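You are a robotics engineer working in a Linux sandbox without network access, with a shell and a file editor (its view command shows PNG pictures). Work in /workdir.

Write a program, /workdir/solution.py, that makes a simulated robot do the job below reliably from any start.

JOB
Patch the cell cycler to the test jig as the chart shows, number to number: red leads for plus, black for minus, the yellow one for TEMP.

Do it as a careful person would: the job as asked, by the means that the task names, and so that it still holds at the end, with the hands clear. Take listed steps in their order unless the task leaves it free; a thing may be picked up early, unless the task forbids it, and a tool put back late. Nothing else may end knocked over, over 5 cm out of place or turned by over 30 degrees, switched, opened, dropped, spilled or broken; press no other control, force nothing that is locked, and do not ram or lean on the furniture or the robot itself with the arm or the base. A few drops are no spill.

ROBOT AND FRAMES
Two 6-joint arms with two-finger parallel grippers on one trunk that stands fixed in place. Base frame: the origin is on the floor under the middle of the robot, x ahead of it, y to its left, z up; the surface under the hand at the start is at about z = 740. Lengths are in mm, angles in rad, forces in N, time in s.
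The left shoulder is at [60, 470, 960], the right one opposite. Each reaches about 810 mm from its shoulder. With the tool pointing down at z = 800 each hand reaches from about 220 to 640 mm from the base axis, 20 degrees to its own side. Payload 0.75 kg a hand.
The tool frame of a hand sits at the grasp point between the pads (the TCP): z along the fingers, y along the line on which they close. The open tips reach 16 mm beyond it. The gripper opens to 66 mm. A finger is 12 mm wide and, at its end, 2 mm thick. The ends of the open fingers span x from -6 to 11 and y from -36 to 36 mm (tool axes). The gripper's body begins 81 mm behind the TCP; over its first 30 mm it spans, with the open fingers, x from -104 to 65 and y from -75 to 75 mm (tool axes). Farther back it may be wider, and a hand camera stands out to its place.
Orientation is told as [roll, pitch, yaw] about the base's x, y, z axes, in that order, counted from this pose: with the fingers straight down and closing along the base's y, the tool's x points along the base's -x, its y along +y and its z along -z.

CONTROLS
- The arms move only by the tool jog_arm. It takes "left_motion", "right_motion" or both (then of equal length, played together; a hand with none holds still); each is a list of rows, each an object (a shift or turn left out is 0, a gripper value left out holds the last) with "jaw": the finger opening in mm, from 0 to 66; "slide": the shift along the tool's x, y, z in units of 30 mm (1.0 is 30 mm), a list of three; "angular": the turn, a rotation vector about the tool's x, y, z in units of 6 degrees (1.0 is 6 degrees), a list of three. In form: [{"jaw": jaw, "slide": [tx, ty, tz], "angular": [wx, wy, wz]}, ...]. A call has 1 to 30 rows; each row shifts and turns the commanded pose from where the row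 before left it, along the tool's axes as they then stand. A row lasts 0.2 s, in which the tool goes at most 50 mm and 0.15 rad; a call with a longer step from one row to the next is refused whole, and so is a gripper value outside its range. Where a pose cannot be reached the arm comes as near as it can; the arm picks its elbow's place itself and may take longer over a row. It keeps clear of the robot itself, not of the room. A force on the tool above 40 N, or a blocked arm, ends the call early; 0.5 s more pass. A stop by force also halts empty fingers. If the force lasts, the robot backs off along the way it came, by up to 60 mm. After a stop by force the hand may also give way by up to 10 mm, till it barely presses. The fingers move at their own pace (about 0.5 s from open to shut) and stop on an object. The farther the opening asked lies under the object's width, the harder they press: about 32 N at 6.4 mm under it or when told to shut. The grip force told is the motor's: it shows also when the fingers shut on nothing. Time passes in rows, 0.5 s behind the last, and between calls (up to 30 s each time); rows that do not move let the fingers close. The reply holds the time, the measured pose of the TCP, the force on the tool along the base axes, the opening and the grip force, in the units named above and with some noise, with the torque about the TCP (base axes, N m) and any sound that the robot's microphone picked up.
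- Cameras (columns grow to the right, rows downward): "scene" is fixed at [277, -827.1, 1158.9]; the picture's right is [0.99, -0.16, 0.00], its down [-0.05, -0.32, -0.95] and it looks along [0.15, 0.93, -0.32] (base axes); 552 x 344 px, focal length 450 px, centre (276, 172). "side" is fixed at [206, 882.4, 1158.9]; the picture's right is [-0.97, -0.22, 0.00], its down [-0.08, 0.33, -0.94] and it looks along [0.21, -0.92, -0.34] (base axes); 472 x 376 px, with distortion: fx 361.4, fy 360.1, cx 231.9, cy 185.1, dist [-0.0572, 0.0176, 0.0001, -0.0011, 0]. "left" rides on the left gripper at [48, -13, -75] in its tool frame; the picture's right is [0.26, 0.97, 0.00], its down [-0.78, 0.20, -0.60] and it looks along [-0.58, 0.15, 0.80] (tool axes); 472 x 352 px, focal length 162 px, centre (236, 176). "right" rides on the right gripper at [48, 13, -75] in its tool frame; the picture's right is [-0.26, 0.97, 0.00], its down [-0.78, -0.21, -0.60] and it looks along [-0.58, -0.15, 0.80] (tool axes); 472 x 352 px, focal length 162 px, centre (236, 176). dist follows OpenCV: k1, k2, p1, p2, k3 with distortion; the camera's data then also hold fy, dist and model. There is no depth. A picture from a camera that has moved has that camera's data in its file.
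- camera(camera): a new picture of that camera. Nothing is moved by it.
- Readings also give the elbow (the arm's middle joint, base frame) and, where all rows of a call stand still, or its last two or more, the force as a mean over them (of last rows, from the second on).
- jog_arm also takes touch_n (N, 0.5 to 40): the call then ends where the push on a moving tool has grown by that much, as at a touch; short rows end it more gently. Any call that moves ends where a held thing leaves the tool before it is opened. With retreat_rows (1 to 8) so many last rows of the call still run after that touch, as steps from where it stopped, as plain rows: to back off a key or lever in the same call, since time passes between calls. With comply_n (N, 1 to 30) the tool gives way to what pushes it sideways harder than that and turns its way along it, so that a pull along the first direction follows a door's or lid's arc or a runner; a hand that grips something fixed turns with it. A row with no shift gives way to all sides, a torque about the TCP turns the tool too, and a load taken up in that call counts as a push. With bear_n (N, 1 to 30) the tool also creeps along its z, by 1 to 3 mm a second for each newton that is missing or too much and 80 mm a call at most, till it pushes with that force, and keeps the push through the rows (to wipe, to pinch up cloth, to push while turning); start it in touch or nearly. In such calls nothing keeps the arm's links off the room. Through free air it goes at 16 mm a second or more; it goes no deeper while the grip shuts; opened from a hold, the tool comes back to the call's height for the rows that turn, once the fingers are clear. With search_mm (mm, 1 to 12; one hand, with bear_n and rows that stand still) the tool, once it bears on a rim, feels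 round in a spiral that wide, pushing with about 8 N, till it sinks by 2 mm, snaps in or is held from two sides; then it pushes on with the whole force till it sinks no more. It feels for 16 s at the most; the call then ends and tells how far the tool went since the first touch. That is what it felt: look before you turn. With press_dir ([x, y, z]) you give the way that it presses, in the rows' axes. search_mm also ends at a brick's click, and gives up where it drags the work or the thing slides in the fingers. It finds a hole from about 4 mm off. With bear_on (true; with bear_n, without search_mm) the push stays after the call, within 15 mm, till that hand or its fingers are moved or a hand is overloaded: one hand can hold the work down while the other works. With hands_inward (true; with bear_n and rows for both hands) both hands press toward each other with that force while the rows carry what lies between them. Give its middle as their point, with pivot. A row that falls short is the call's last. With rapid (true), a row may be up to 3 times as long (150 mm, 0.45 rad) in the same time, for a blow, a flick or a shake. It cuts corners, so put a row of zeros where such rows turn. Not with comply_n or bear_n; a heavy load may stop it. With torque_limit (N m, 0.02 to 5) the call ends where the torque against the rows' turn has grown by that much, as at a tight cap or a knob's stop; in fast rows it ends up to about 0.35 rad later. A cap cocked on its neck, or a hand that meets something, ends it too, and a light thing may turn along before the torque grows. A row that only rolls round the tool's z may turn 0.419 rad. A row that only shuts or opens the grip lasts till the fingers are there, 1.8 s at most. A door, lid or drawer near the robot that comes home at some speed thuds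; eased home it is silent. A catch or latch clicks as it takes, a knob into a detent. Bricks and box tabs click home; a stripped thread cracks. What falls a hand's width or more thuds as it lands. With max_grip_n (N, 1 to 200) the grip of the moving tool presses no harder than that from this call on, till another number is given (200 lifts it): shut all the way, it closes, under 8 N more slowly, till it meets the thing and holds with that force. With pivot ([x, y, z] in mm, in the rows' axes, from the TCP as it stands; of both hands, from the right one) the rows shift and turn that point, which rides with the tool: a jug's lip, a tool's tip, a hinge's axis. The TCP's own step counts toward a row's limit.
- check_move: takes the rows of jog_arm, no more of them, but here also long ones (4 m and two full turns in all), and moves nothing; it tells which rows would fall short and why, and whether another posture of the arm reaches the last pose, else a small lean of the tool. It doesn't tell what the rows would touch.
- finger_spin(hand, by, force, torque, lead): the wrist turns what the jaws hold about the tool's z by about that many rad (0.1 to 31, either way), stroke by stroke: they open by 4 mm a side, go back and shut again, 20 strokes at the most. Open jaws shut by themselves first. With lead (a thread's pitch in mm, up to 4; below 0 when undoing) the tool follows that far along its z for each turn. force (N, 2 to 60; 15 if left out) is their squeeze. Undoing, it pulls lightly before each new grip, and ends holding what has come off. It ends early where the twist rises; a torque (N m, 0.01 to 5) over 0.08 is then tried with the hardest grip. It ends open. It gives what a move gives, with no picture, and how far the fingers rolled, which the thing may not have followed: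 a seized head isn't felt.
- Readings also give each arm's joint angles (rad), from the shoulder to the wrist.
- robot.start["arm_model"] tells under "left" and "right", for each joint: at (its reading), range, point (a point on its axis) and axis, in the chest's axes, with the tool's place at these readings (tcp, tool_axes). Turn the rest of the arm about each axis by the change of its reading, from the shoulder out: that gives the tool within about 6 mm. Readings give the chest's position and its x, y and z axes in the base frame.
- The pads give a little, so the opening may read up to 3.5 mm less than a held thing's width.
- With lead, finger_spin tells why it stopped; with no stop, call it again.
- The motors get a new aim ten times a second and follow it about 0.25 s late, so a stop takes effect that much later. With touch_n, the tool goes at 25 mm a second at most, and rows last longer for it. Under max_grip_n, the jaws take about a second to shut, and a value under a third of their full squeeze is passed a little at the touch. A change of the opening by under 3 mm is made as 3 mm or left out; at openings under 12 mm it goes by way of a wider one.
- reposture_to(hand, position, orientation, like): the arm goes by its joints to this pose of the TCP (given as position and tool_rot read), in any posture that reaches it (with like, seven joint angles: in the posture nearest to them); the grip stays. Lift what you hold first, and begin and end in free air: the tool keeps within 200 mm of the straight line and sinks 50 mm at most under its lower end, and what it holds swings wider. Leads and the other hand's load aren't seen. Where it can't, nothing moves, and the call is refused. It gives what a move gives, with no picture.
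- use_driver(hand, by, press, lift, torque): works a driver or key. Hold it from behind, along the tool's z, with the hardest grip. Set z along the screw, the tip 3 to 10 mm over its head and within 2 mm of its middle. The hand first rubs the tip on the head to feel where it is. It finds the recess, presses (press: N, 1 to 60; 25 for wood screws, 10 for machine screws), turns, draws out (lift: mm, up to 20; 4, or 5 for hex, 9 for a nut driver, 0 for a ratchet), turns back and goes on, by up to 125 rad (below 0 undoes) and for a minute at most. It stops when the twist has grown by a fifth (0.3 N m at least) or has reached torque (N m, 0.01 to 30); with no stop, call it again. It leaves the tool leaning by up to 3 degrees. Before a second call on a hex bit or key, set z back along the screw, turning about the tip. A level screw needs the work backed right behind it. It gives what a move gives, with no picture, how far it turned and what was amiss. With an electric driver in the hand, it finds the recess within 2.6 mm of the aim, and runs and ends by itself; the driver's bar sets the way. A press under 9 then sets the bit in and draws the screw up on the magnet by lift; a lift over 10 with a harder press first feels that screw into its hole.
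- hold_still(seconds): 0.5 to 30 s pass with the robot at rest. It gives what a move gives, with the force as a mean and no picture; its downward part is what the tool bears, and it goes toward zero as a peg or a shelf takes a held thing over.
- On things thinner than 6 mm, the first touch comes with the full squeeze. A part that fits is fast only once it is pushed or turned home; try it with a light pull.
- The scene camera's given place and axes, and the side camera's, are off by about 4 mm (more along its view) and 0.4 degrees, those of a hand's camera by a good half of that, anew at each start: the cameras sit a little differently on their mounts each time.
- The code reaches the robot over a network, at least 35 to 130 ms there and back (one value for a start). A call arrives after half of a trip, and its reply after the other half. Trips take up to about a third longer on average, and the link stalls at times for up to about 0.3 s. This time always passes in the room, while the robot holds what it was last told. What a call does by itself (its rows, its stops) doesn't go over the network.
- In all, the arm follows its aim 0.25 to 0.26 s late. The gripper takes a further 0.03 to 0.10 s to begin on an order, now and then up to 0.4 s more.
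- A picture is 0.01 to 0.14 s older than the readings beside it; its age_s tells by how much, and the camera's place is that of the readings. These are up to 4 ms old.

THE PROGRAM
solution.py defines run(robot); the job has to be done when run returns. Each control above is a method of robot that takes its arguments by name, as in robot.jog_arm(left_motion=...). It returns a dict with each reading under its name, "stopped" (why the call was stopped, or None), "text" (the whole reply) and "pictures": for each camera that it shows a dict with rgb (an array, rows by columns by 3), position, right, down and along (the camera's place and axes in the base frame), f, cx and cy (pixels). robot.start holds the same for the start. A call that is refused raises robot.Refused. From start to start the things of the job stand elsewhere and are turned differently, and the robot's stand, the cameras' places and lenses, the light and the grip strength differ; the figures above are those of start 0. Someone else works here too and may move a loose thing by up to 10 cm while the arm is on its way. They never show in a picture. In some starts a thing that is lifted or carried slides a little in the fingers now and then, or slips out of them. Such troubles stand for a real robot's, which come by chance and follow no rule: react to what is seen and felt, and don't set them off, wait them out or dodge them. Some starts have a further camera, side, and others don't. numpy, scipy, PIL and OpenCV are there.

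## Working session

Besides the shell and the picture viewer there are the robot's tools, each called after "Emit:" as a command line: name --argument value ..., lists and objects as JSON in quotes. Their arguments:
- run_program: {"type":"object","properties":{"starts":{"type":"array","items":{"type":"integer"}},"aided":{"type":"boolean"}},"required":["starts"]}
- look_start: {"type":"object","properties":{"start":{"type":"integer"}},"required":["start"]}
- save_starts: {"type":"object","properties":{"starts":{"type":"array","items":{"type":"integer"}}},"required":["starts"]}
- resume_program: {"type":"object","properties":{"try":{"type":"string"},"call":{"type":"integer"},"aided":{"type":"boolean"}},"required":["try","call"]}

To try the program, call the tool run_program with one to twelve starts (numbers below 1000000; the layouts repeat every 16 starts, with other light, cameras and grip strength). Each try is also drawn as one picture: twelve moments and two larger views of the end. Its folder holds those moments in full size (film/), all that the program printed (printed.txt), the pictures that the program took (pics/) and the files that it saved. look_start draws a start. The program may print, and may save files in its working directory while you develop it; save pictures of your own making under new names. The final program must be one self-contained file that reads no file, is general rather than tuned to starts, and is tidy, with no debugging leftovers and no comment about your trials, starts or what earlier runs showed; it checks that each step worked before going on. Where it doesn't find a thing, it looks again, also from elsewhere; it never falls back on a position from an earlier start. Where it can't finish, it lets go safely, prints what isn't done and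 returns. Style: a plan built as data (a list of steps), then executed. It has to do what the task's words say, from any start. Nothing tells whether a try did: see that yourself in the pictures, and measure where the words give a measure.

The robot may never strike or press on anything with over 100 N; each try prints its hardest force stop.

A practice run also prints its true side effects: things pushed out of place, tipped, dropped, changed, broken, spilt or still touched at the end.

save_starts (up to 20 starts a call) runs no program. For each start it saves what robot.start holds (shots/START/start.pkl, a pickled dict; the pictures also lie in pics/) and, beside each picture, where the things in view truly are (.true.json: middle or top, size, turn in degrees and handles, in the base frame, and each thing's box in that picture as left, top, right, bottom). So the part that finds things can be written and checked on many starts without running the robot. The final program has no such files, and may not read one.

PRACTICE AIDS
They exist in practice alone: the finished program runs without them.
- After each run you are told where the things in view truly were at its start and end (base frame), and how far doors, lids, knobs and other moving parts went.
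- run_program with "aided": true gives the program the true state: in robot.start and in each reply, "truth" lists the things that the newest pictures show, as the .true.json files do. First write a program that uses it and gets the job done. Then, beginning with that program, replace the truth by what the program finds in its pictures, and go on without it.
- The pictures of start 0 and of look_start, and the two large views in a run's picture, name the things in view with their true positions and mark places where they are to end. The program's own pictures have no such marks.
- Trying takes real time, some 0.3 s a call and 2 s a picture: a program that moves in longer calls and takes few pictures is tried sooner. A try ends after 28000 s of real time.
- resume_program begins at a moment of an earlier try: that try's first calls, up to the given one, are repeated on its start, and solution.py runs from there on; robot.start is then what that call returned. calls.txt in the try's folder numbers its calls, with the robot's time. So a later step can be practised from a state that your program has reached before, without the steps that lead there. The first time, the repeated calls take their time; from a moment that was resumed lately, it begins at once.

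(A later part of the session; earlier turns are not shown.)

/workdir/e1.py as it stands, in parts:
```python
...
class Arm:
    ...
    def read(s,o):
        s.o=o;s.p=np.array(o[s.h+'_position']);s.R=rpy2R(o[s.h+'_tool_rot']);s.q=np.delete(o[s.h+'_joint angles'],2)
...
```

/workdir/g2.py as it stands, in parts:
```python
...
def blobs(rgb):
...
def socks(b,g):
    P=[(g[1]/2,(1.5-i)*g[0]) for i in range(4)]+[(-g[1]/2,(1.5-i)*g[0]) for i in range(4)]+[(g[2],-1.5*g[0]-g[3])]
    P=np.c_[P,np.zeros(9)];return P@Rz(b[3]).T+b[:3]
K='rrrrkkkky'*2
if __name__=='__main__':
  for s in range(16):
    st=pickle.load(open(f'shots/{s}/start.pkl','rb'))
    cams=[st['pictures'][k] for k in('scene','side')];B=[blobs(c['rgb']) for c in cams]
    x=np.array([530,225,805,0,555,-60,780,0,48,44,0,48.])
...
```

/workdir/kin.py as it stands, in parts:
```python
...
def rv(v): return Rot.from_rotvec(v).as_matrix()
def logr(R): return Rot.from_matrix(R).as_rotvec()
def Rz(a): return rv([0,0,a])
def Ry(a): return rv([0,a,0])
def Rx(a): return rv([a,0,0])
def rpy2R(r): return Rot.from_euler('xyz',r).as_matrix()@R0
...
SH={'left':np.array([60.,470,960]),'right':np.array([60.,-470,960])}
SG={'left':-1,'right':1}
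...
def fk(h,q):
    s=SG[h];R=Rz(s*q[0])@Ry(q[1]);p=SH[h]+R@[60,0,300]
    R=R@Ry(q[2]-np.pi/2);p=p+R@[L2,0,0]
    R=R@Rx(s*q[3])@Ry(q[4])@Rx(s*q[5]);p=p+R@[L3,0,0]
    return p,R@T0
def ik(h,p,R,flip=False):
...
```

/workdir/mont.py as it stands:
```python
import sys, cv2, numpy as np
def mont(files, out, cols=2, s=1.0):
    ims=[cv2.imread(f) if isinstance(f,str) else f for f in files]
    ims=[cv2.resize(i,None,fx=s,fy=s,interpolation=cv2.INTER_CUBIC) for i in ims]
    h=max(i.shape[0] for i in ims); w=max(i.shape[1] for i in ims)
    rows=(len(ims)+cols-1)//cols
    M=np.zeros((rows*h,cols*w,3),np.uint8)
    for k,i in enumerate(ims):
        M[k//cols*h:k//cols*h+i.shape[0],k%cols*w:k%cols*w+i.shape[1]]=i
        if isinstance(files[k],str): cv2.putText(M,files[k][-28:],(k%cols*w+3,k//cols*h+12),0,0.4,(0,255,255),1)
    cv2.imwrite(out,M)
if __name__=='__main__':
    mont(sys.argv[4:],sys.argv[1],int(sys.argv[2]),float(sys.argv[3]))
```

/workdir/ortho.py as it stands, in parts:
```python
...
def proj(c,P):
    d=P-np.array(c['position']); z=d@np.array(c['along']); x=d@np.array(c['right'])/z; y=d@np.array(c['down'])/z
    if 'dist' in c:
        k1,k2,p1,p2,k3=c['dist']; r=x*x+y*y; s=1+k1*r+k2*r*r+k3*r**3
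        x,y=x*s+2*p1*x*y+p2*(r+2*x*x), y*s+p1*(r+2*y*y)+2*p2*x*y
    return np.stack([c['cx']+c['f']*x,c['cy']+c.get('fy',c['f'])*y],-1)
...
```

```bash
cd /workdir; cat > a1.py <<'E'
from kin import *
np.set_printoptions(precision=1,suppress=True,linewidth=200)
import re
L=open('runs/003_start0/printed.txt').read().split('\n')
L=[l for l in L if l[:3] in('jog','rep','sma')]
LG=[o for t,o in pickle.load(open('runs/003_start0/log.pkl','rb')) if t!='cam']
pq=None
for k,(l,o) in enumerate(list(zip(L,LG))[:68]):
    v=[np.array(x.split(),float) for x in re.findall(r'\[([-\d. ]+)\]',l)[:3]]
    h='left';p=np.array(o[h+'_position']);R=rpy2R(o[h+'_tool_rot']);qm=ik(h,p,R);qc=ik(h,v[0],rv(-np.radians(v[2]))@R)
    print(l[:3],v[0],v[1],v[2],'dq',((qm-qc)*1000).round(),'mv',((qm-pq)*1000).round() if pq is not None else '',o[h+'_force']);pq=qm
E
python3 a1.py; python3 mont.py v/a.png 4 1 $(ls runs/003_start0/pics/*_left.png | sed -n '3,6p;20,27p') $(ls runs/003_start1/pics/*_right.png | sed -n '4,6p;20p')
```

```text
rep [480. 170. 900.] [-0.3  1.7 -1.9] [0.3 0.3 0.4] dq [-1.  3.  0. -3.  6.  6.] mv  [1.6, -0.4, 3.1]
jog [480. 170. 900.] [-0.2  2.2 -2.8] [0.4 0.3 0.2] dq [-2.  3.  2. -2.  3.  2.] mv [-1.  1.  2. -1. -3. -5.] [0.4, 0.9, 1.7]
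jog [480. 170. 900.] [-0.3  2.2 -3.1] [0.4 0.4 0.4] dq [-2.  5.  1. -3.  6.  5.] mv [ 0.  1. -1.  1.  3.  3.] [-0.5, -0.7, 2.1]
jog [480. 170. 900.] [-0.4  1.3 -3.4] [0.2 0.4 0. ] dq [-3.  5.  2.  5. -1. -6.] mv [-1.  0.  2.  5. -8. -8.] [1.2, -2.4, 2.3]
jog [480. 170. 900.] [-0.2  1.8 -3.4] [0.3 0.2 0.1] dq [-2.  4.  4. -5. -2.  4.] mv [ 0. -0.  1. -8. -0.  8.] [-1.0, 2.4, 1.1]
jog [480. 170. 900.] [-0.3  1.8 -3.7] [0.3 0.3 0.2] dq [-2.  5.  3. -3. -0.  4.] mv [-1.  1. -1.  4.  1. -3.] [-0.1, 0.3, 2.3]
jog [456.1 251.1 870.1] [-0.8 -0.2 -7. ] [ 0.3  0.4 -0.4] dq [  1.  14.   4.  -4. -11.   1.] mv [ -25.    0.   92. -150.  232.  675.] [1.2, -1.6, 0.7]
jog [448.1 229.  888.6] [ -5.4   2.8 -18.9] [1.6 1.9 0. ] dq [ 4. 35. 10. -6. -1.  8.] mv [ -38.  -49.   16.  294.  -78. -707.] [4.0, -3.2, -2.3]
jog [477.8 176.9 883.1] [-3.8  2.4 -6.9] [ 0.2  0.7 -0.2] dq [ -1.   2.  19.   4. -12.  -2.] mv [ 111.  155. -249. -199.  137.  491.] [-4.4, 5.0, -0.6]
jog [450.8 104.1 888.2] [ -3.8   6.4 -14. ] [1.4 1.2 0.3] dq [-2. 14. 19. -6. -1.  7.] mv [  39.    4.  -10.  318. -165. -835.] [-3.9, 4.8, -0.4]
jog [477.5 130.5 894. ] [-2.1  3.2 -8.2] [ 0.4  0.8 -0.2] dq [ -3.   4.  18.   4. -12.  -1.] mv [ 113.  136. -195. -568.  392. 1279.] [-4.4, 6.3, 1.2]
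jog [475.2 177.4 879.4] [ -4.9   0.7 -21.6] [1.8 1.7 0.2] dq [ 10.  42.   2. -69.  -0.  73.] mv [ -274.  -231.   508.   641.  -829. -1519.] [5.4, -4.0, -3.3]
jog [456.4 100.9 903.6] [-3.2  2.2 -7.8] [ 0.7  0.4 -0.5] dq [  2.   3.  21.  -5. -11.   2.] mv [ 296.  174. -483. -502.  737. 1239.] [-4.3, 6.5, -0.5]
jog [492.6  87.1 897. ] [-5.2  0.9 -8.4] [0.5 0.2 0.1] dq [  8.  -0.  28. -11. -16.  18.] mv [-122.   86. -180.  342.  -25. -673.] [-6.4, 5.7, 0.0]
jog [467.7 233.5 901.5] [ -2.1  -1.  -18.6] [ 1.5  2.4 -0.1] dq [  5.  45. -13.  -3.  18.   5.] mv [-257. -391.  745.  153. -615. -531.] [5.3, -3.7, -2.3]
jog [455.9 172.  912.7] [-1.7  3.6 -5.5] [0.6 0.5 0.3] dq [ -2.   4.  11. -12.  -1.  12.] mv [107.   4. -93.  44.  57. -60.] [-4.7, 3.2, -0.9]
jog [471.5 221.7 873.4] [-5.6  1.1 -5.7] [ 0.4  0.7 -0.6] dq [ 4. -0. 19.  2. -8. -5.] mv [  26.  146. -148. -407.  377. 1053.] [-5.2, 4.0, 0.8]
jog [417.3 233.9 920.3] [  0.7   0.1 -17.3] [1.1 1.6 0.1] dq [-4. 44. -5.  5. -8. -1.] mv [ 103. -165.  146. -126.   96.  255.] [4.8, -3.2, -1.7]
rep [520. 170. 900.] [-2.7  4.3 -7. ] [0.9 1.  0. ] dq [ -3.   3.  13.  10.  -3. -13.] mv [  16.  253. -111. -896. -203. 3729.] [-4.1, 4.4, 1.5]
rep [503.7 111.3 879.4] [-1.8  4.  -7.4] [ 0.7  0.6 -0.2] dq [-3.  4. 17. -4. -7.  2.] mv [ 109.  158. -301.  436.  186. -267.] [-4.1, 5.9, 1.7]
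rep [504.1 148.7 879.2] [ -3.4   1.6 -23.9] [1.9 1.6 0. ] dq [ 3. 47. -3. -1.  2.  3.] mv [-46. -22.  79.  28. -13.   4.] [4.8, -6.1, -3.8]
rep [497.5 196.8 886.8] [ -2.6   1.3 -20.1] [1.8 1.6 0.3] dq [ 5. 43. -6. 11. 10. -7.] mv [ -92. -177.  352. -486. -259.  278.] [4.6, -5.0, -3.3]
rep [491.2 231.2 887.6] [ -5.8   2.6 -22.8] [ 1.8  2.2 -0.6] dq [ 2. 39. 13. -3. -9. -1.] mv [ -13.  -19.  -19.  308.  129. -137.] [-0.2, 1.5, -4.2]
rep [523.  154.2 883.1] [-5.1  3.6 -7.7] [0.5 1.  0.5] dq [ 3.  2. 17.  7.  5.  5.] mv [  -7.   71. -157.  -25. -240. -246.] [-5.0, 3.4, 1.8]
rep [493.1 258.6 864.9] [ -3.5   0.5 -17.8] [ 1.1  1.9 -0.1] dq [ 3. 38. -3.  5. -4. -2.] mv [-100.  -84.  410. -886.  107.  917.] [4.1, -4.0, -4.9]
rep [524.6 142.1 871.9] [-3.1  5.2 -6.6] [0.4 0.7 0.5] dq [-2.  2. 17. -1.  5.  9.] mv [  97.  123. -313.   99. -129. -218.] [-4.5, 3.6, 2.7]
rep [511.1 129.1 879. ] [-2.3  3.6 -7.3] [ 0.4  0.7 -0.1] dq [-3.  4. 16. -5. -8.  6.] mv [  90.   21. -168.  763.  161. -566.] [-3.5, 5.5, 1.5]
rep [522.7 187.6 886. ] [ -3.1  -0.8 -22.7] [ 1.4  1.7 -0.7] dq [  3.  43.   0.  -6. -10.   2.] mv [-75. -21.  50.  50.  45.   4.] [4.9, -4.3, -4.4]
rep [507.1 207.9 865.9] [ 0.3  0.  -2.5] [-0.2  0.8 -0.2] dq [ -4.   1.  -2.  11. -13. -12.] mv [  70.   42.   50. -212.  250.  420.] [1.1, -0.8, 2.5]
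rep [502.8 123.2 867.7] [-2.3  5.7 -7. ] [0.8 0.6 0.7] dq [-2.  6. 13.  2.  8.  6.] mv [  78.   76. -230.  265.  -39. -324.] [-3.5, 5.6, 0.7]
rep [496.4 177.7 872.6] [ -3.3   2.  -21. ] [1.9 1.8 0.4] dq [  4.  44.  -8.  18.   8. -13.] mv [ -57.  -96.  265. -279. -104.  220.] [3.6, -4.6, -3.8]
rep [520. 200. 870.] [ -3.8   2.  -21. ] [1.6 1.6 0.3] dq [ 5. 42. -2.  7.  8. -0.] mv [ -98.  -15.   72. -269. -118.  136.] [3.8, -5.3, -3.5]
sma [522. 200. 870.] [ -5.3   2.4 -20.8] [1.6 1.6 0.3] dq [ 7. 38.  4.  5.  9.  4.] mv [-2. -0. -0. -0. -1. -1.] [0.3, -0.9, -2.6]
sma [524. 200. 870.] [ -6.    3.9 -20.9] [1.6 1.7 0.3] dq [ 5. 35. 10.  2.  8.  6.] mv [-5. -0. -0. -1. -5. -3.] [-0.5, -1.4, -2.4]
sma [526. 200. 870.] [ -5.2   4.  -18.9] [1.5 1.5 0.2] dq [ 3. 31. 11. -2.  6.  7.] mv [-5. -0. -6. -3. -3. -4.] [-1.3, 1.1, -1.8]
sma [528. 200. 870.] [ -5.6   3.7 -17.5] [1.3 1.4 0.3] dq [ 4. 27. 12. -1.  7.  9.] mv [-2. -1. -5.  4. -3. -4.] [-3.2, 2.1, -0.9]
sma [530. 200. 870.] [ -6.3   3.3 -16.3] [1.3 1.3 0.2] dq [ 6. 24. 15. -2.  8.  9.] mv [-2. -0. -4. -0. -2. -4.] [-2.4, 1.2, -2.3]
sma [532. 200. 870.] [ -5.7   3.5 -14.8] [1.1 1.2 0.4] dq [ 5. 21. 13.  1.  9.  9.] mv [-4.  1. -8.  4. -2. -6.] [-3.4, 2.3, -1.2]
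sma [530. 200. 870.] [ -3.5   3.4 -14.6] [1.1 1.2 0.3] dq [ 1. 24.  7.  2.  5.  3.] mv [-1. -1.  0. -2. -2.  1.] [-0.9, 0.2, 0.0]
sma [528. 200. 870.] [ -1.6   3.2 -14.5] [0.9 1.1 0.4] dq [-1. 28.  1.  0.  3.  6.] mv [ 1.  0. -0.  0.  2.  4.] [2.4, -1.4, -1.2]
sma [526. 200. 870.] [ -0.6   3.  -14.9] [0.8 1.2 0.3] dq [-4. 30. -2. -0. -1.  4.] mv [ 1. -1.  4. -3. -1.  4.] [4.6, -1.9, -1.1]
sma [524. 200. 870.] [ -0.8   1.7 -16.2] [1.  1.4 0. ] dq [-3. 33. -5.  3. -5. -3.] mv [ 4. -0.  3.  2. -1. -3.] [4.1, -2.2, -1.7]
sma [522. 200. 870.] [ -0.7   2.  -17.4] [1.1 1.5 0.1] dq [-3. 36. -7.  5. -4. -4.] mv [ 3. -0.  6. -2.  3.  5.] [4.2, -2.8, -2.3]
sma [520. 200. 870.] [ -1.7   1.4 -19.1] [1.3 1.6 0.1] dq [ 0. 40. -7.  7. -1. -5.] mv [7. 1. 6. 2. 6. 5.] [4.5, -3.5, -3.1]
sma [520. 202. 870.] [ -3.5   1.  -21. ] [1.5 1.8 0.2] dq [ 5. 43. -6. 13.  3. -7.] mv [ 0. -0.  7. -1.  1.  2.] [5.2, -4.7, -3.4]
sma [520. 204. 870.] [ -3.4   0.9 -21.1] [1.5 1.7 0.1] dq [ 4. 43. -5.  7.  3. -2.] mv [ -4.  -2.   6. -13.  -1.  10.] [4.0, -4.7, -3.7]
sma [520. 206. 870.] [ -3.3   1.1 -21.6] [1.5 1.7 0.2] dq [ 4. 45. -5.  7.  5. -1.] mv [-4. -1.  5. -7. -1.  7.] [3.6, -4.1, -3.7]
sma [520. 208. 870.] [ -3.    1.7 -20.8] [1.6 1.6 0.3] dq [ 4. 44. -5.  8.  8. -3.] mv [-5. -4.  7. -9. -0.  5.] [4.1, -5.2, -4.3]
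sma [520. 210. 870.] [ -3.6   2.  -20.2] [1.6 1.6 0.3] dq [ 5. 41. -2.  9.  8. -4.] mv [-3. -6.  9. -7. -2.  5.] [4.6, -3.7, -2.8]
sma [520. 212. 870.] [ -4.1   1.8 -19.8] [1.6 1.6 0.3] dq [ 6. 40. -1. 11.  9. -5.] mv [-3. -4.  7. -6. -1.  5.] [4.8, -3.9, -4.0]
sma [520. 210. 870.] [ -4.2   4.  -19.8] [1.6 1.6 0.3] dq [ 2. 36.  5.  2.  7.  2.] mv [ 0. -0.  0.  1.  1.  0.] [2.3, -2.1, -3.5]
sma [520. 208. 870.] [ -4.6   6.3 -20.4] [1.6 1.7 0.4] dq [-2. 34. 12. -3.  5.  7.] mv [ 0.  0.  0.  6. -0. -3.] [0.5, -0.1, -2.8]
sma [520. 206. 870.] [ -4.8   5.9 -19.2] [1.4 1.7 0.4] dq [-1. 30. 12. -0.  3.  7.] mv [ 4. -0. -5.  7.  0. -4.] [-1.7, 1.6, -2.3]
sma [520. 204. 870.] [ -4.8   5.  -17.5] [1.1 1.6 0.3] dq [-1. 26. 13. -2.  0. 10.] mv [ 4. -1. -5.  6. -0. -3.] [-1.3, 2.4, -1.3]
sma [520. 202. 870.] [ -4.3   4.5 -16. ] [1.  1.5 0.2] dq [-1. 23. 12. -2. -1.  8.] mv [ 3.  0. -7.  7.  0. -6.] [-2.8, 3.1, -0.2]
sma [520. 200. 870.] [ -3.2   3.9 -13.8] [0.8 1.2 0.2] dq [-2. 21. 10. -5. -1. 11.] mv [ 3.  0. -8.  3.  2. -3.] [-2.5, 3.1, 0.4]
sma [520. 200. 873.] [ -4.1   3.9 -16.8] [1.1 1.5 0.2] dq [-0. 27.  9. -1.  0.  7.] mv [  2.  -1.  -1.  16.   1. -18.] [-1.4, 2.0, -1.0]
sma [520. 200. 876.] [ -4.4   4.3 -20.2] [1.4 1.6 0.3] dq [ 1. 35.  9. -4.  4. 11.] mv [  1.   0.  -1.   9.   2. -10.] [-0.4, 0.2, -2.6]
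sma [520. 200. 879.] [ -5.3   5.1 -24.5] [1.8 2.1 0.3] dq [ 1. 42. 10.  2.  3.  5.] mv [  0.   0.  -0.  15.  -1. -19.] [0.2, 0.5, -5.2]
sma [520. 200. 882.] [ -5.3   5.  -25.1] [1.8 2.1 0.4] dq [ 1. 43.  9.  2.  5.  7.] mv [  1.  -5.  -2.  13.   2. -12.] [0.7, 0.0, -3.7]
sma [520. 200. 885.] [ -5.2   4.1 -25.5] [2.  2.2 0.4] dq [ 3. 46.  5. 10.  7. -3.] mv [  1.  -5.  -5.  18.   0. -23.] [0.9, 0.9, -4.1]
sma [520. 200. 888.] [ -4.8   3.8 -25.9] [1.8 2.2 0.4] dq [ 2. 47.  5.  6.  5.  3.] mv [ -1.  -6.  -2.   9.  -2. -10.] [-0.3, 0.0, -2.9]
sma [520. 200. 885.] [ -4.6   3.  -22.2] [1.6 1.9 0.2] dq [ 3. 39.  5.  4.  3.  2.] mv [  1.  -0.   2. -15.  -0.  15.] [1.3, -1.1, -3.3]
sma [520. 200. 882.] [ -4.2   1.8 -17.8] [1.2 1.6 0.3] dq [ 4. 32.  3. 10.  4. -1.] mv [ 2. -1. -2. -4.  2. 10.] [1.1, -0.5, -1.4]
sma [520. 200. 879.] [ -3.4   0.3 -13.5] [0.8 1.1 0.2] dq [ 6. 25.  1.  5.  4.  4.] mv [  1.   0.  -0. -18.   0.  19.] [0.4, -1.1, -0.6]
sma [520. 200. 876.] [-3.   0.1 -9.6] [0.6 0.8 0.1] dq [ 5. 17.  2.  4.  4.  3.] mv [ -0.  -1.   2. -11.   0.  12.] [0.9, 0.3, 1.7]
sma [520. 200. 873.] [-2.5 -0.6 -5.9] [0.3 0.6 0.1] dq [ 5. 10.  1.  8.  2. -1.] mv [-0. -0. -0. -9. -1. 12.] [0.9, -1.5, -0.1]
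sma [520. 200. 870.] [-1.7 -0.7 -2.9] [0.2 0.3 0.1] dq [ 4.  5. -0.  8.  3. -3.] mv [ -1.   2.  -0. -12.   2.  12.] [0.2, 0.1, 1.7]
```

View /workdir/v/a.png

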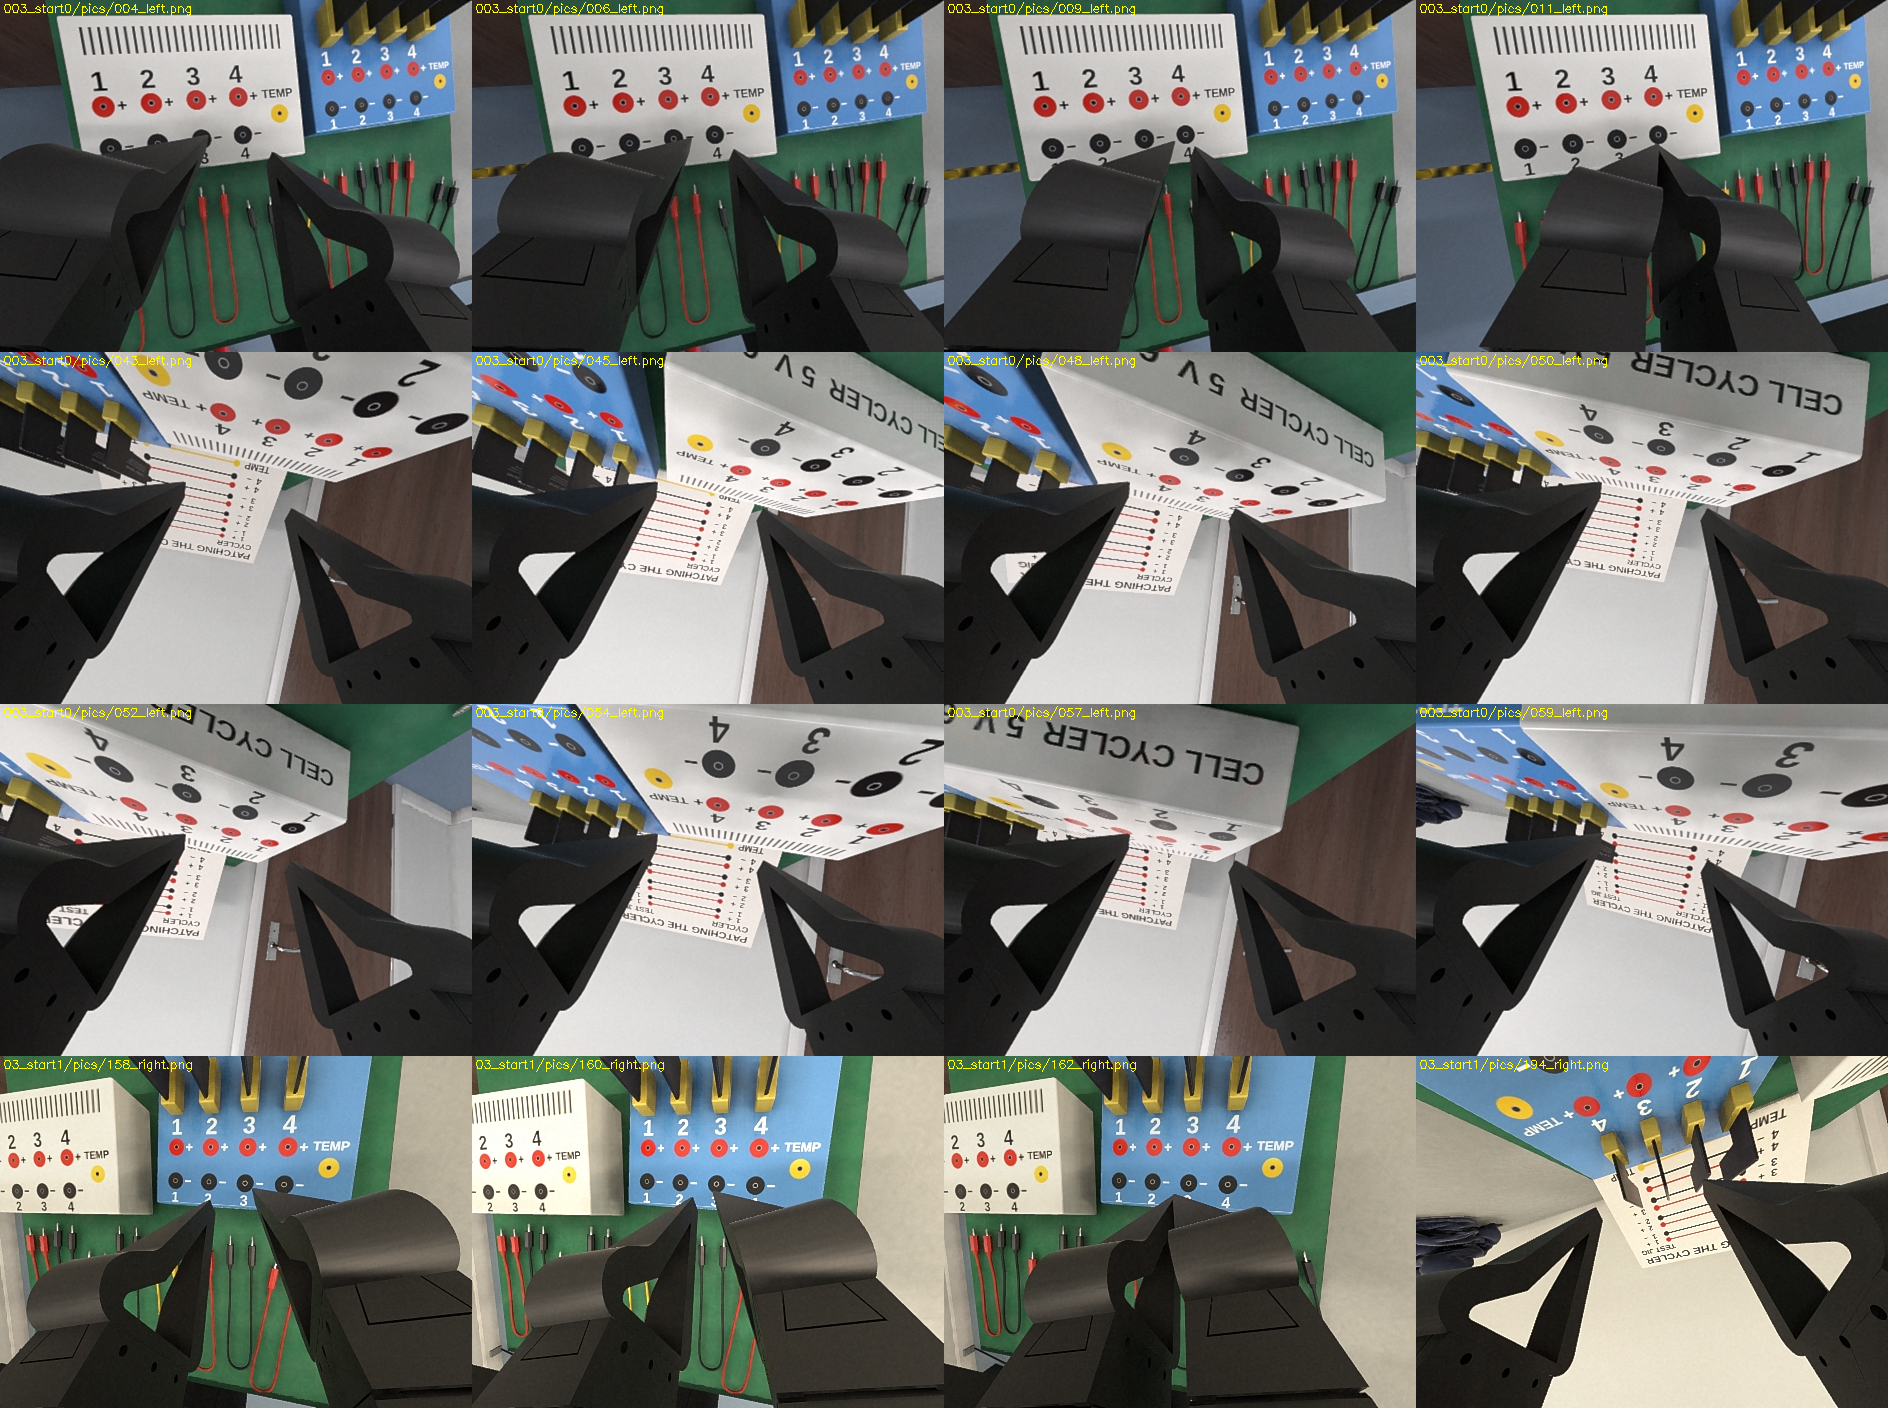

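```bash
cd /workdir && cat >> kin.py <<'E'
def jac(h,q):
    p,R=fk(h,q);J=np.zeros((6,6))
    for j in range(6):
        p2,R2=fk(h,q+1e-5*np.eye(6)[j]);J[:3,j]=(p2-p)/1e-5;J[3:,j]=logr(R2@R.T)/1e-5
    return J
E
cat > a2.py <<'E'
from kin import *
np.set_printoptions(precision=2,suppress=True,linewidth=200)
import re
for run in ('003_start0','003_start1'):
  L=open(f'runs/{run}/printed.txt').read().split('\n')
  L=[l for l in L if l[:3] in('jog','rep','sma')]
  LG=[o for t,o in pickle.load(open(f'runs/{run}/log.pkl','rb')) if t!='cam']
  n=len(L)//2
  for h,sl in(('left',slice(0,n)),('right',slice(n,None))):
    D=[];T=[]
    for l,o in list(zip(L,LG))[sl]:
        v=[np.array(x.split(),float) for x in re.findall(r'\[([-\d. ]+)\]',l)[:3]]
        p=np.array(o[h+'_position']);R=rpy2R(o[h+'_tool_rot']);qm=ik(h,p,R);qc=ik(h,v[0],rv(-np.radians(v[2]))@R)
        if qm[4]<.3:continue
        D.append(qm-qc);T.append(jac(h,qm).T@np.r_[np.array(o[h+'_force'])/1000,o[h+'_wrist_torque']])
    D=np.array(D);T=np.array(T)
    print(run,h)
    for j in range(6):
        c=np.polyfit(D[:,j],T[:,j],1);print(j,c,'res',(T[:,j]-np.polyval(c,D[:,j])).std().round(3),'inv',(1/np.polyfit(T[:,j],D[:,j],1)[0]).round(1),np.percentile(D[:,j]*1000,[5,50,95]))
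E
python3 a2.py
cat > a3.py <<'E'
from g2 import *
from scipy.ndimage import map_coordinates
g=np.array([46,42,-1,46.])
def adj(c,d):
    R=rv(d[3:]);c=dict(c);c['position']=c['position']+d[:3]
    for k in('right','down','along'):c[k]=R@c[k]
    return c
def allp(x):return np.r_[socks(x[:4],g),socks(x[4:8],g)]
A=np.arange(32)*np.pi/16;RING=np.c_[np.cos(A),np.sin(A),0*A]
def edges(c,P,w=3.,rad=10):
    im=c['rgb'].astype(np.float32);out=[]
    for i,p in enumerate(P):
        if (p-c['position'])@c['along']<30:continue
        u=proj(c,p+rad*RING);t=np.roll(u,-1,0)-np.roll(u,1,0);n=np.c_[t[:,1],-t[:,0]];n/=np.linalg.norm(n,axis=1)[:,None];ce=proj(c,p)
        n*=np.sign(((u-ce)*n).sum(1))[:,None]
        if np.linalg.norm(u-ce,axis=1).min()<2.5:continue
        s=np.arange(-w-1,w+1.01,.25);U=u[:,None]+s[None,:,None]*n[:,None]
        v=map_coordinates(im[...,2],[U[...,1]-.5,U[...,0]-.5],order=1,cval=np.nan)
        d=v[:,6:]-v[:,:-6];ss=s[3:-3]
        for k in range(32):
            if np.isnan(d[k]).any():continue
            j=d[k].argmax()
            if d[k,j]<25 or j<2 or j>len(ss)-3:continue
            ww=np.maximum(d[k]-.5*d[k,j],0)*(abs(ss-ss[j])<1.6);out.append((i,k,*(u[k]+n[k]*(ww@ss/ww.sum())),*n[k]))
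    return np.array(out)
def eres(c,P,E,rad=10):return ((proj(c,P[E[:,0].astype(int)]+rad*RING[E[:,1].astype(int)])-E[:,2:4])*E[:,4:]).sum(1)
def acquire(c,x):
    bl=[q for q in blobs(c['rgb']) if q[2]>8];uv=np.array([q[1] for q in bl]);P=allp(x);C=100*(np.array(list(K))[:,None]!=np.array([q[0] for q in bl]))
    U=proj(c,P);D=np.linalg.norm(U[:,None]-uv,axis=2)+C;pr=np.argwhere(D<45);z=U@[1,1j];w=uv@[1,1j];best=(1e9,)
    for a,b in pr:
      for e,f in pr:
        if e<=a or b==f:continue
        s=(w[b]-w[f])/(z[a]-z[e])
        if abs(s-1)>.2:continue
        DD=abs(((z-z[a])*s+w[b])[:,None]-w)+C;sc=np.minimum(DD.min(1),8).sum()+.1*D[a,b]
        if sc<best[0]:best=(sc,DD)
    DD=best[1];d=np.zeros(6)
    for th in(6,8):
        i=np.where(DD.min(1)<th)[0];u=uv[DD.argmin(1)[i]]
        d=least_squares(lambda d:np.r_[(proj(adj(c,d),P[i])-u).ravel(),d/[10,10,10,.05,.05,.05]],d,loss='soft_l1').x
        DD=np.linalg.norm(proj(adj(c,d),P)[:,None]-uv,axis=2)+C
    return d,i,u
if __name__=='__main__':
  for run,x in (('003_start0',np.array([530.6,207.8,810,0,563,-64,785,.03])),('003_start1',np.array([540,205,810,0,560,-62,785,-.07]))):
    data=[]
    for t,o in pickle.load(open(f'runs/{run}/log.pkl','rb')):
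        if t!='cam':prev=o
        else:
            h,c=list(o['pictures'].items())[0];data.append((h,c,prev))
    for it in range(3):
        c=data[0][1];d,i,u=acquire(c,x)
        r=least_squares(lambda y:(proj(adj(c,y[:6]),allp(np.r_[x[:4],y[6:8],785,y[8]])[i])-u).ravel(),np.r_[d,x[4:6],x[7]],loss='soft_l1');x[[4,5,7]]=r.x[6:];print(x,len(i),r.fun.std())
    out=[]
    for h,c,o in data:
      try:
        d,i,u=acquire(c,x);P=allp(x)
        for w in(3,2):
            E=edges(adj(c,d),P,w);r=least_squares(lambda d:eres(adj(c,d),P,E),d,loss='cauchy',f_scale=.4);d=r.x
        if np.median(abs(r.fun))<.4 and len(E)>150:out.append((h,c,o,d,E))
      except Exception as e:print(e)
    print(len(out),len(data))
    sub=out[::6]
    def res(y):
        P=np.r_[socks(x[:4],np.r_[46,y[4:7]]),socks(y[:4],np.r_[46,y[4:7]])]
        return np.concatenate([eres(adj(dict(c,f=y[8],cx=y[9],cy=y[10]),y[11+6*k:17+6*k]),P,E,y[7]) for k,(h,c,o,d,E) in enumerate(sub)])
    r=least_squares(res,np.r_[x[4:],g[1:],10,161.7,236,176,np.concatenate([q[3] for q in sub])],loss='cauchy',f_scale=.3,x_scale='jac');print(r.x[:11],np.median(abs(r.fun)))
    x[4:]=r.x[:4];P=allp(x);o2=[]
    for h,c,o,d,E in out:
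        r=least_squares(lambda d:eres(adj(c,d),P,E),d,loss='cauchy',f_scale=.3);o2.append((h,c,o,r.x,E))
    pickle.dump((x,o2),open(f'{run}.pkl','wb'))
E
python3 a3.py
```

```text
003_start0 left
0 [91.43 -0.11] res 0.501 inv 360.0 [-3.23  1.84  5.74]
1 [44.38 -0.53] res 0.574 inv 72.4 [ 1.71 28.58 45.11]
2 [124.54  -0.45] res 0.544 inv 156.6 [-6.31  4.94 19.33]
3 [-14.02   0.07] res 0.206 inv -101.4 [-5.76  1.81 10.67]
4 [-35.26  -0.04] res 0.609 inv -269.4 [-11.57   3.21   9.1 ]
5 [-1.18  0.  ] res 0.033 inv -26.5 [-7.28  3.   10.31]
003_start0 right
0 [10.39  0.01] res 0.678 inv 712.4 [-3.48  0.55  4.21]
1 [40.06 -0.68] res 0.611 inv 68.2 [ 2.21 14.6  48.37]
2 [90.91 -0.36] res 0.795 inv 166.8 [-4.72  5.41 19.43]
3 [-0.07  0.02] res 0.22 inv -1122.2 [-6.93  2.97 14.47]
4 [-10.75  -0.  ] res 0.753 inv -2593.1 [-9.42 -0.68  5.48]
5 [0.   0.01] res 0.032 inv 0.5 [-16.15  -0.23   8.83]
003_start1 left
0 [95.39 -0.02] res 0.509 inv 370.9 [-4.37  0.03  5.08]
1 [44.08 -0.49] res 0.588 inv 74.7 [ 1.81 29.22 44.54]
2 [130.27  -0.31] res 0.529 inv 155.7 [-6.69  4.72 19.12]
3 [-5.72  0.09] res 0.246 inv -210.8 [-8.08  7.79 14.33]
4 [-25.34  -0.09] res 0.685 inv -624.7 [-10.23  -0.22   6.63]
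5 [-1.09 -0.  ] res 0.027 inv -13.5 [-14.28  -5.57   8.59]
003_start1 right
0 [16.97 -0.08] res 0.639 inv 373.2 [-4.15  1.44  4.76]
1 [35.54 -0.54] res 0.7 inv 85.8 [ 4.41 14.69 46.03]
2 [113.58  -0.48] res 0.641 inv 144.2 [-6.21  5.03 21.06]
3 [-0.66  0.05] res 0.266 inv -177.6 [-8.72 -2.13  9.98]
4 [-16.81   0.01] res 0.791 inv -1210.7 [-10.28  -2.66   6.99]
5 [0.01 0.  ] res 0.031 inv 0.3 [-11.2   5.1  13.3]
[530.6  207.8  810.     0.   560.   -63.07 785.     0.04] 16 0.050846729590164584
[530.6  207.8  810.     0.   560.   -63.07 785.     0.04] 16 0.050846729592185745
[530.6  207.8  810.     0.   560.   -63.07 785.     0.04] 16 0.050846729597059055
122 136
[560.06 -63.19 785.02   0.03  41.98  -0.98  45.98  10.36 161.02 236.49 175.03] 0.09183795317814647
[540.   205.   810.     0.   551.56 -71.51 785.    -0.05] 16 0.04740506834527027
[540.   205.   810.     0.   551.56 -71.51 785.    -0.05] 16 0.04740506838002812
[540.   205.   810.     0.   551.56 -71.51 785.    -0.05] 16 0.04740506838710754
124 136
[551.43 -71.42 785.07  -0.05  41.96  -0.97  45.93  10.34 160.9  236.34 175.15] 0.08738802469335835
```

```bash
cd /workdir && cat > a4.py <<'E'
from a3 import *
def camR(c):return np.c_[c['right'],c['down'],c['along']]
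def frames(h,q):
    s=SG[h];R=Rz(s*q[0]);ax=[np.array([0,0,s]),R[:,1]];pt=[SH[h],SH[h]];R=R@Ry(q[1]);p=SH[h]+R@[60,0,300];ax.append(R[:,1]);pt.append(p)
    R=R@Ry(q[2]-np.pi/2);p=p+R@[L2,0,0];ax.append(s*R[:,0]);R=R@Rx(s*q[3]);ax.append(R[:,1]);R=R@Ry(q[4]);ax.append(s*R[:,0]);pt+=[p]*3
    return np.array(ax),np.array(pt)
def grav(h,q):
    ax,pt=frames(h,q);p,R=fk(h,q);ms=[(1,.8,(pt[1]+2*pt[2])/3),(2,.75,(pt[2]+pt[3]*1.5)/2.5),(4,.2,p-160*R[:,2]),(5,.6,p+R@[-24,0,-95])];t=np.zeros(6)
    for n,m,c in ms:
        for j in range(n+1):t[j]+=np.cross(c-pt[j],[0,0,-9.81*m])@ax[j]/1000
    return t
if __name__=='__main__':
 for run in('003_start0','003_start1'):
  x,D=pickle.load(open(run+'.pkl','rb'))
  for h in SH:
    d=[q for q in D if q[0]==h];rel=[]
    for _,c,o,dd,E in d:
        R=rpy2R(o[h+'_tool_rot']);rel.append(np.r_[R.T@(c['position']-o[h+'_position']),logr(R.T@camR(c))])
    rel=np.array(rel);m=np.median(rel,0);print(run,h,m.round(4).tolist(),rel.std(0)*[1,1,1,57,57,57])
    Y=[];F=[];W=[]
    for _,c,o,dd,E in d:
        R=camR(c)@rv(m[3:]).T;p=c['position']-R@m[:3];q=ik(h,p,R);ax,pt=frames(h,q);J=np.r_[np.cross(ax,c['position']-pt).T,ax.T*100]
        Y.append(dd*[1,1,1,100,100,100]);t=grav(h,q);B=np.eye(6);B[:3,3:]=np.cross(np.eye(3),c['position']-SH[h]).T/100
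        M=np.zeros((6,6));M[:3,:3]=R;M[3:,3:]=R;tm=jac(h,q)[:3].T@o[h+'_force']/1000
        F.append(dict(off=J/100,world=B[:,[0,1,5]],base=B[:,[2,3,4]],mount=M,grav=(J*t)[:,1:]/100,sg=(J*np.tanh(t/.03))[:,3:]/100,fr=(J*tm)[:,:3]/100,sin=np.c_[J*np.sin(q),J*np.cos(q)]/100,lin=J*q/100,q=q,t=t))
    Y=np.array(Y);print(' raw',Y.mean(0),Y.std(0))
    for ks in('off world mount','off world mount base','off world mount grav','off world mount grav sg','off world mount grav sg fr','off world mount grav sg lin','off world mount grav sg sin'):
        X=np.concatenate([np.concatenate([f[k] for k in ks.split()],1) for f in F]);w=np.linalg.solve(X.T@X+.02*np.eye(X.shape[1]),X.T@Y.ravel());r=Y-(X@w).reshape(-1,6);print('  ',ks,r.std(0))
        if ks.endswith('sg'):print('      ',w);r0=r
    if h=='left' and run[-1]=='0':
        for f,r,y in list(zip(F,r0,Y))[:40]:print(f['q'],f['t'][3:],r)
E
python3 a4.py
```

```text
003_start0 left [47.5066, -12.5203, -74.0646, -0.5447, -0.4186, 1.2636] [0.4  0.38 0.24 0.08 0.06 0.04]
 raw [-10.7   -7.01   2.06   0.08   0.45  -5.55] [3.04 0.53 2.6  0.76 2.16 0.67]
   off world mount [0.36 0.37 0.27 0.11 0.21 0.17]
   off world mount base [0.37 0.35 0.24 0.1  0.2  0.16]
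   off world mount grav [0.37 0.34 0.25 0.12 0.2  0.16]
   off world mount grav sg [0.37 0.34 0.25 0.11 0.2  0.16]
       [ 0.49 -1.76  0.98 -1.31 -3.88 -1.07 -3.88 -1.45 -0.49  1.6  -0.73 -0.35  0.08  0.07  1.21  0.05  0.16 -0.44  0.21  0.02  0.34  0.02  0.74]
   off world mount grav sg fr [0.37 0.34 0.24 0.11 0.2  0.16]
   off world mount grav sg lin [0.35 0.32 0.23 0.1  0.21 0.14]
   off world mount grav sg sin [0.35 0.31 0.23 0.1  0.21 0.14]
[ 0.7   0.34  1.77 -0.44  0.54 -2.41] [0.09 0.19 0.  ] [-0.02 -0.23 -0.25  0.01 -0.04 -0.01]
[ 0.7   0.35  1.77 -0.44  0.53 -2.41] [0.09 0.19 0.  ] [-0.58 -0.37  0.16  0.09 -0.17  0.08]
[ 0.7   0.35  1.77 -0.44  0.54 -2.41] [0.09 0.19 0.  ] [-0.36 -0.41  0.07  0.09 -0.11  0.08]
[ 0.7   0.35  1.77 -0.43  0.53 -2.42] [0.09 0.19 0.  ] [-0.16 -0.09  0.05 -0.01  0.01 -0.  ]
[ 0.7   0.35  1.77 -0.44  0.53 -2.41] [0.09 0.19 0.  ] [ 0.16 -0.3  -0.13 -0.    0.01 -0.02]
[ 0.7   0.35  1.77 -0.44  0.53 -2.41] [0.09 0.19 0.  ] [ 0.3  -0.36 -0.    0.02  0.06 -0.01]
[ 0.68  0.35  1.87 -0.59  0.76 -1.74] [0.13 0.03 0.  ] [ 0.51  0.39 -0.68 -0.1   0.11 -0.06]
[ 0.64  0.3   1.88 -0.29  0.69 -2.45] [0.05 0.07 0.  ] [-0.13  0.1   0.53  0.45 -0.28  0.02]
[ 0.75  0.46  1.63 -0.49  0.83 -1.96] [0.12 0.06 0.  ] [-0.46  0.26 -0.65  0.03 -0.2   0.1 ]
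[ 0.79  0.46  1.62 -0.17  0.66 -2.79] [0.04 0.15 0.  ] [2.29 0.32 0.94 0.05 1.39 0.42]
[ 0.9   0.59  1.42 -0.74  1.05 -1.51] [ 0.27 -0.03  0.  ] [-0.31  0.72 -0.28 -0.21 -0.12 -0.04]
[ 0.62  0.36  1.94 -0.09  0.22 -3.03] [0.01 0.29 0.  ] [-0.27 -0.33 -0.2   0.03  0.07 -0.06]
[ 0.92  0.54  1.45 -0.6   0.96 -1.8 ] [0.2  0.05 0.  ] [-0.14  0.26  0.25 -0.11 -0.12 -0.07]
[ 0.8   0.63  1.27 -0.26  0.94 -2.47] [0.07 0.1  0.  ] [-0.97  0.49 -0.05  0.3  -0.28  0.38]
[ 0.54  0.23  2.02 -0.11  0.31 -3.  ] [0.01 0.26 0.  ] [-0.24 -0.88 -0.21  0.11  0.04  0.05]
[ 0.65  0.24  1.92 -0.07  0.38 -3.05] [0.01 0.28 0.  ] [ 0.31  0.17  0.39 -0.1   0.26  0.17]
[ 0.68  0.38  1.77 -0.47  0.75 -2.01] [0.1  0.06 0.  ] [-0.32  0.46 -0.57 -0.08 -0.04 -0.13]
[ 0.78  0.21  1.92 -0.6   0.85 -1.75] [0.16 0.02 0.  ] [ 0.53 -0.56  0.2  -0.   -0.01 -0.08]
[ 0.8   0.47  1.81 -1.49  0.65  1.98] [ 0.36 -0.27 -0.  ] [ 0.1   0.81  0.1  -0.12  0.03 -0.31]
[ 0.9   0.63  1.51 -1.05  0.83  1.71] [ 0.44 -0.09 -0.  ] [-0.13 -0.31 -0.14 -0.1  -0.32 -0.04]
[ 0.86  0.61  1.59 -1.02  0.82  1.71] [ 0.42 -0.11 -0.01] [-0.07  0.08 -0.1  -0.12 -0.3   0.05]
[ 0.77  0.43  1.94 -1.52  0.56  1.99] [ 0.29 -0.28 -0.  ] [ 0.13 -0.26  0.35 -0.07  0.   -0.07]
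[ 0.75  0.41  1.92 -1.21  0.69  1.86] [ 0.35 -0.19 -0.01] [ 0.18 -0.32  0.3   0.1  -0.06  0.18]
[ 0.74  0.48  1.77 -1.23  0.44  1.61] [ 0.26 -0.03 -0.  ] [ 0.25  0.23  0.37 -0.06  0.21 -0.15]
[ 0.74  0.52  1.86 -2.02  0.43  2.31] [ 0.2  -0.45 -0.  ] [-0.32  0.12  0.31  0.02  0.25 -0.09]
[ 0.83  0.54  1.69 -1.25  0.59  1.74] [ 0.34 -0.11 -0.  ] [-0.   -0.28  0.28 -0.06  0.05 -0.05]
[ 0.76  0.52  1.75 -1.2   0.63  1.75] [ 0.35 -0.12 -0.  ] [ 0.15  0.41 -0.01 -0.18  0.02 -0.22]
[ 0.83  0.56  1.79 -1.42  0.88  2.17] [ 0.42 -0.37 -0.  ] [ 0.12 -0.15 -0.46  0.16 -0.09  0.37]
[ 0.91  0.64  1.56 -1.15  0.84  1.84] [ 0.45 -0.18 -0.  ] [-0.45  0.42 -0.12 -0.15 -0.28 -0.13]
[ 0.85  0.54  1.83 -1.43  0.74  2.07] [ 0.37 -0.33 -0.01] [-0.23  0.07  0.01 -0.11 -0.14 -0.14]
[ 0.75  0.53  1.9  -1.7   0.62  2.2 ] [ 0.3 -0.4 -0. ] [ 0.08  0.03 -0.06  0.06  0.08  0.06]
[ 0.75  0.53  1.9  -1.7   0.62  2.2 ] [ 0.3 -0.4 -0. ] [-0.22 -0.62 -0.05  0.14 -0.04  0.3 ]
[ 0.74  0.53  1.9  -1.7   0.61  2.2 ] [ 0.29 -0.4  -0.  ] [-0.   -0.54  0.02  0.14  0.05  0.21]
[ 0.74  0.53  1.9  -1.7   0.61  2.19] [ 0.29 -0.39 -0.  ] [ 0.11 -0.67 -0.08  0.24  0.04  0.33]
[ 0.74  0.53  1.89 -1.7   0.61  2.19] [ 0.3  -0.39 -0.  ] [ 0.24 -0.07  0.11  0.08  0.06  0.11]
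[ 0.74  0.53  1.88 -1.7   0.61  2.18] [ 0.3  -0.39 -0.  ] [-0.02  0.3  -0.07  0.02  0.06 -0.03]
[ 0.73  0.53  1.88 -1.7   0.6   2.18] [ 0.3  -0.39 -0.  ] [ 0.02  0.18 -0.07  0.05  0.04 -0.03]
[ 0.73  0.53  1.88 -1.7   0.6   2.18] [ 0.3  -0.39 -0.  ] [ 0.09  0.12  0.02  0.06  0.09 -0.03]
[ 0.73  0.53  1.88 -1.7   0.6   2.19] [ 0.3  -0.39 -0.  ] [ 0.04  0.06 -0.    0.07  0.08 -0.03]
[ 0.73  0.53  1.88 -1.7   0.6   2.19] [ 0.3  -0.39 -0.  ] [ 0.05  0.3  -0.04  0.03  0.08 -0.07]
003_start0 right [46.9958, 12.89, -75.3815, -0.4495, -0.5826, 1.7589] [0.34 0.32 0.17 0.08 0.06 0.04]
 raw [-5.83  1.69  3.21 10.67  3.39 -5.28] [0.63 1.59 1.06 0.67 1.13 1.22]
   off world mount [0.42 0.63 0.56 0.15 0.31 0.3 ]
   off world mount base [0.4  0.61 0.54 0.16 0.31 0.3 ]
   off world mount grav [0.4  0.62 0.52 0.17 0.32 0.32]
   off world mount grav sg [0.4  0.62 0.52 0.18 0.33 0.31]
       [-0.13 -0.58  0.94  3.87 -3.52  4.22 -1.63 -1.42 -0.13 -1.4  -0.42 -0.84  0.22 -0.19  4.23 -0.1   0.04  1.23  1.3   0.03 -0.3   0.    1.16]
   off world mount grav sg fr [0.39 0.61 0.48 0.18 0.33 0.31]
   off world mount grav sg lin [0.37 0.61 0.48 0.18 0.33 0.29]
   off world mount grav sg sin [0.39 0.59 0.46 0.18 0.33 0.3 ]
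003_start1 left [47.6649, -13.4263, -74.118, -0.5436, -0.4185, 1.2642] [0.3  0.7  0.23 0.06 0.06 0.05]
 raw [ 7.69 -9.85  5.2   1.12 -2.86 -0.75] [1.   2.44 1.72 0.94 0.96 0.77]
   off world mount [0.37 0.52 0.27 0.17 0.23 0.24]
   off world mount base [0.31 0.49 0.16 0.16 0.13 0.22]
   off world mount grav [0.36 0.52 0.22 0.2  0.21 0.23]
   off world mount grav sg [0.36 0.51 0.22 0.18 0.21 0.23]
       [ 0.66 -0.73 -0.03 -5.09  2.31  2.24 12.04 -5.28 -0.66  2.11 -1.89 -5.23 -0.29  0.64 -1.62  0.1  -0.05 -1.52  0.02  0.01  0.41  0.07  0.31]
   off world mount grav sg fr [0.35 0.51 0.23 0.18 0.21 0.23]
   off world mount grav sg lin [0.34 0.5  0.23 0.18 0.2  0.23]
   off world mount grav sg sin [0.34 0.5  0.22 0.18 0.19 0.25]
003_start1 right [46.8645, 12.5998, -75.3451, -0.4483, -0.5824, 1.7592] [0.73 0.19 0.22 0.06 0.06 0.03]
 raw [ 9.5  -0.69  3.46  5.29  0.91 -4.87] [1.46 3.78 2.22 0.92 0.83 0.85]
   off world mount [0.76 0.77 0.9  0.23 0.72 0.41]
   off world mount base [0.77 0.77 0.89 0.23 0.71 0.41]
   off world mount grav [0.74 0.77 0.9  0.24 0.7  0.41]
   off world mount grav sg [0.74 0.76 0.9  0.25 0.7  0.41]
       [-0.33 -0.28 -1.44  0.7  -0.65  3.54  9.04  1.44 -0.33 -2.27  1.58 -0.14  0.22 -0.09  2.51 -0.12  0.78  1.33 -0.08  0.04 -0.03  0.16  1.03]
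   off world mount grav sg fr [0.72 0.76 0.89 0.24 0.7  0.41]
   off world mount grav sg lin [0.74 0.72 0.89 0.25 0.7  0.41]
   off world mount grav sg sin [0.74 0.7  0.89 0.27 0.7  0.41]
```

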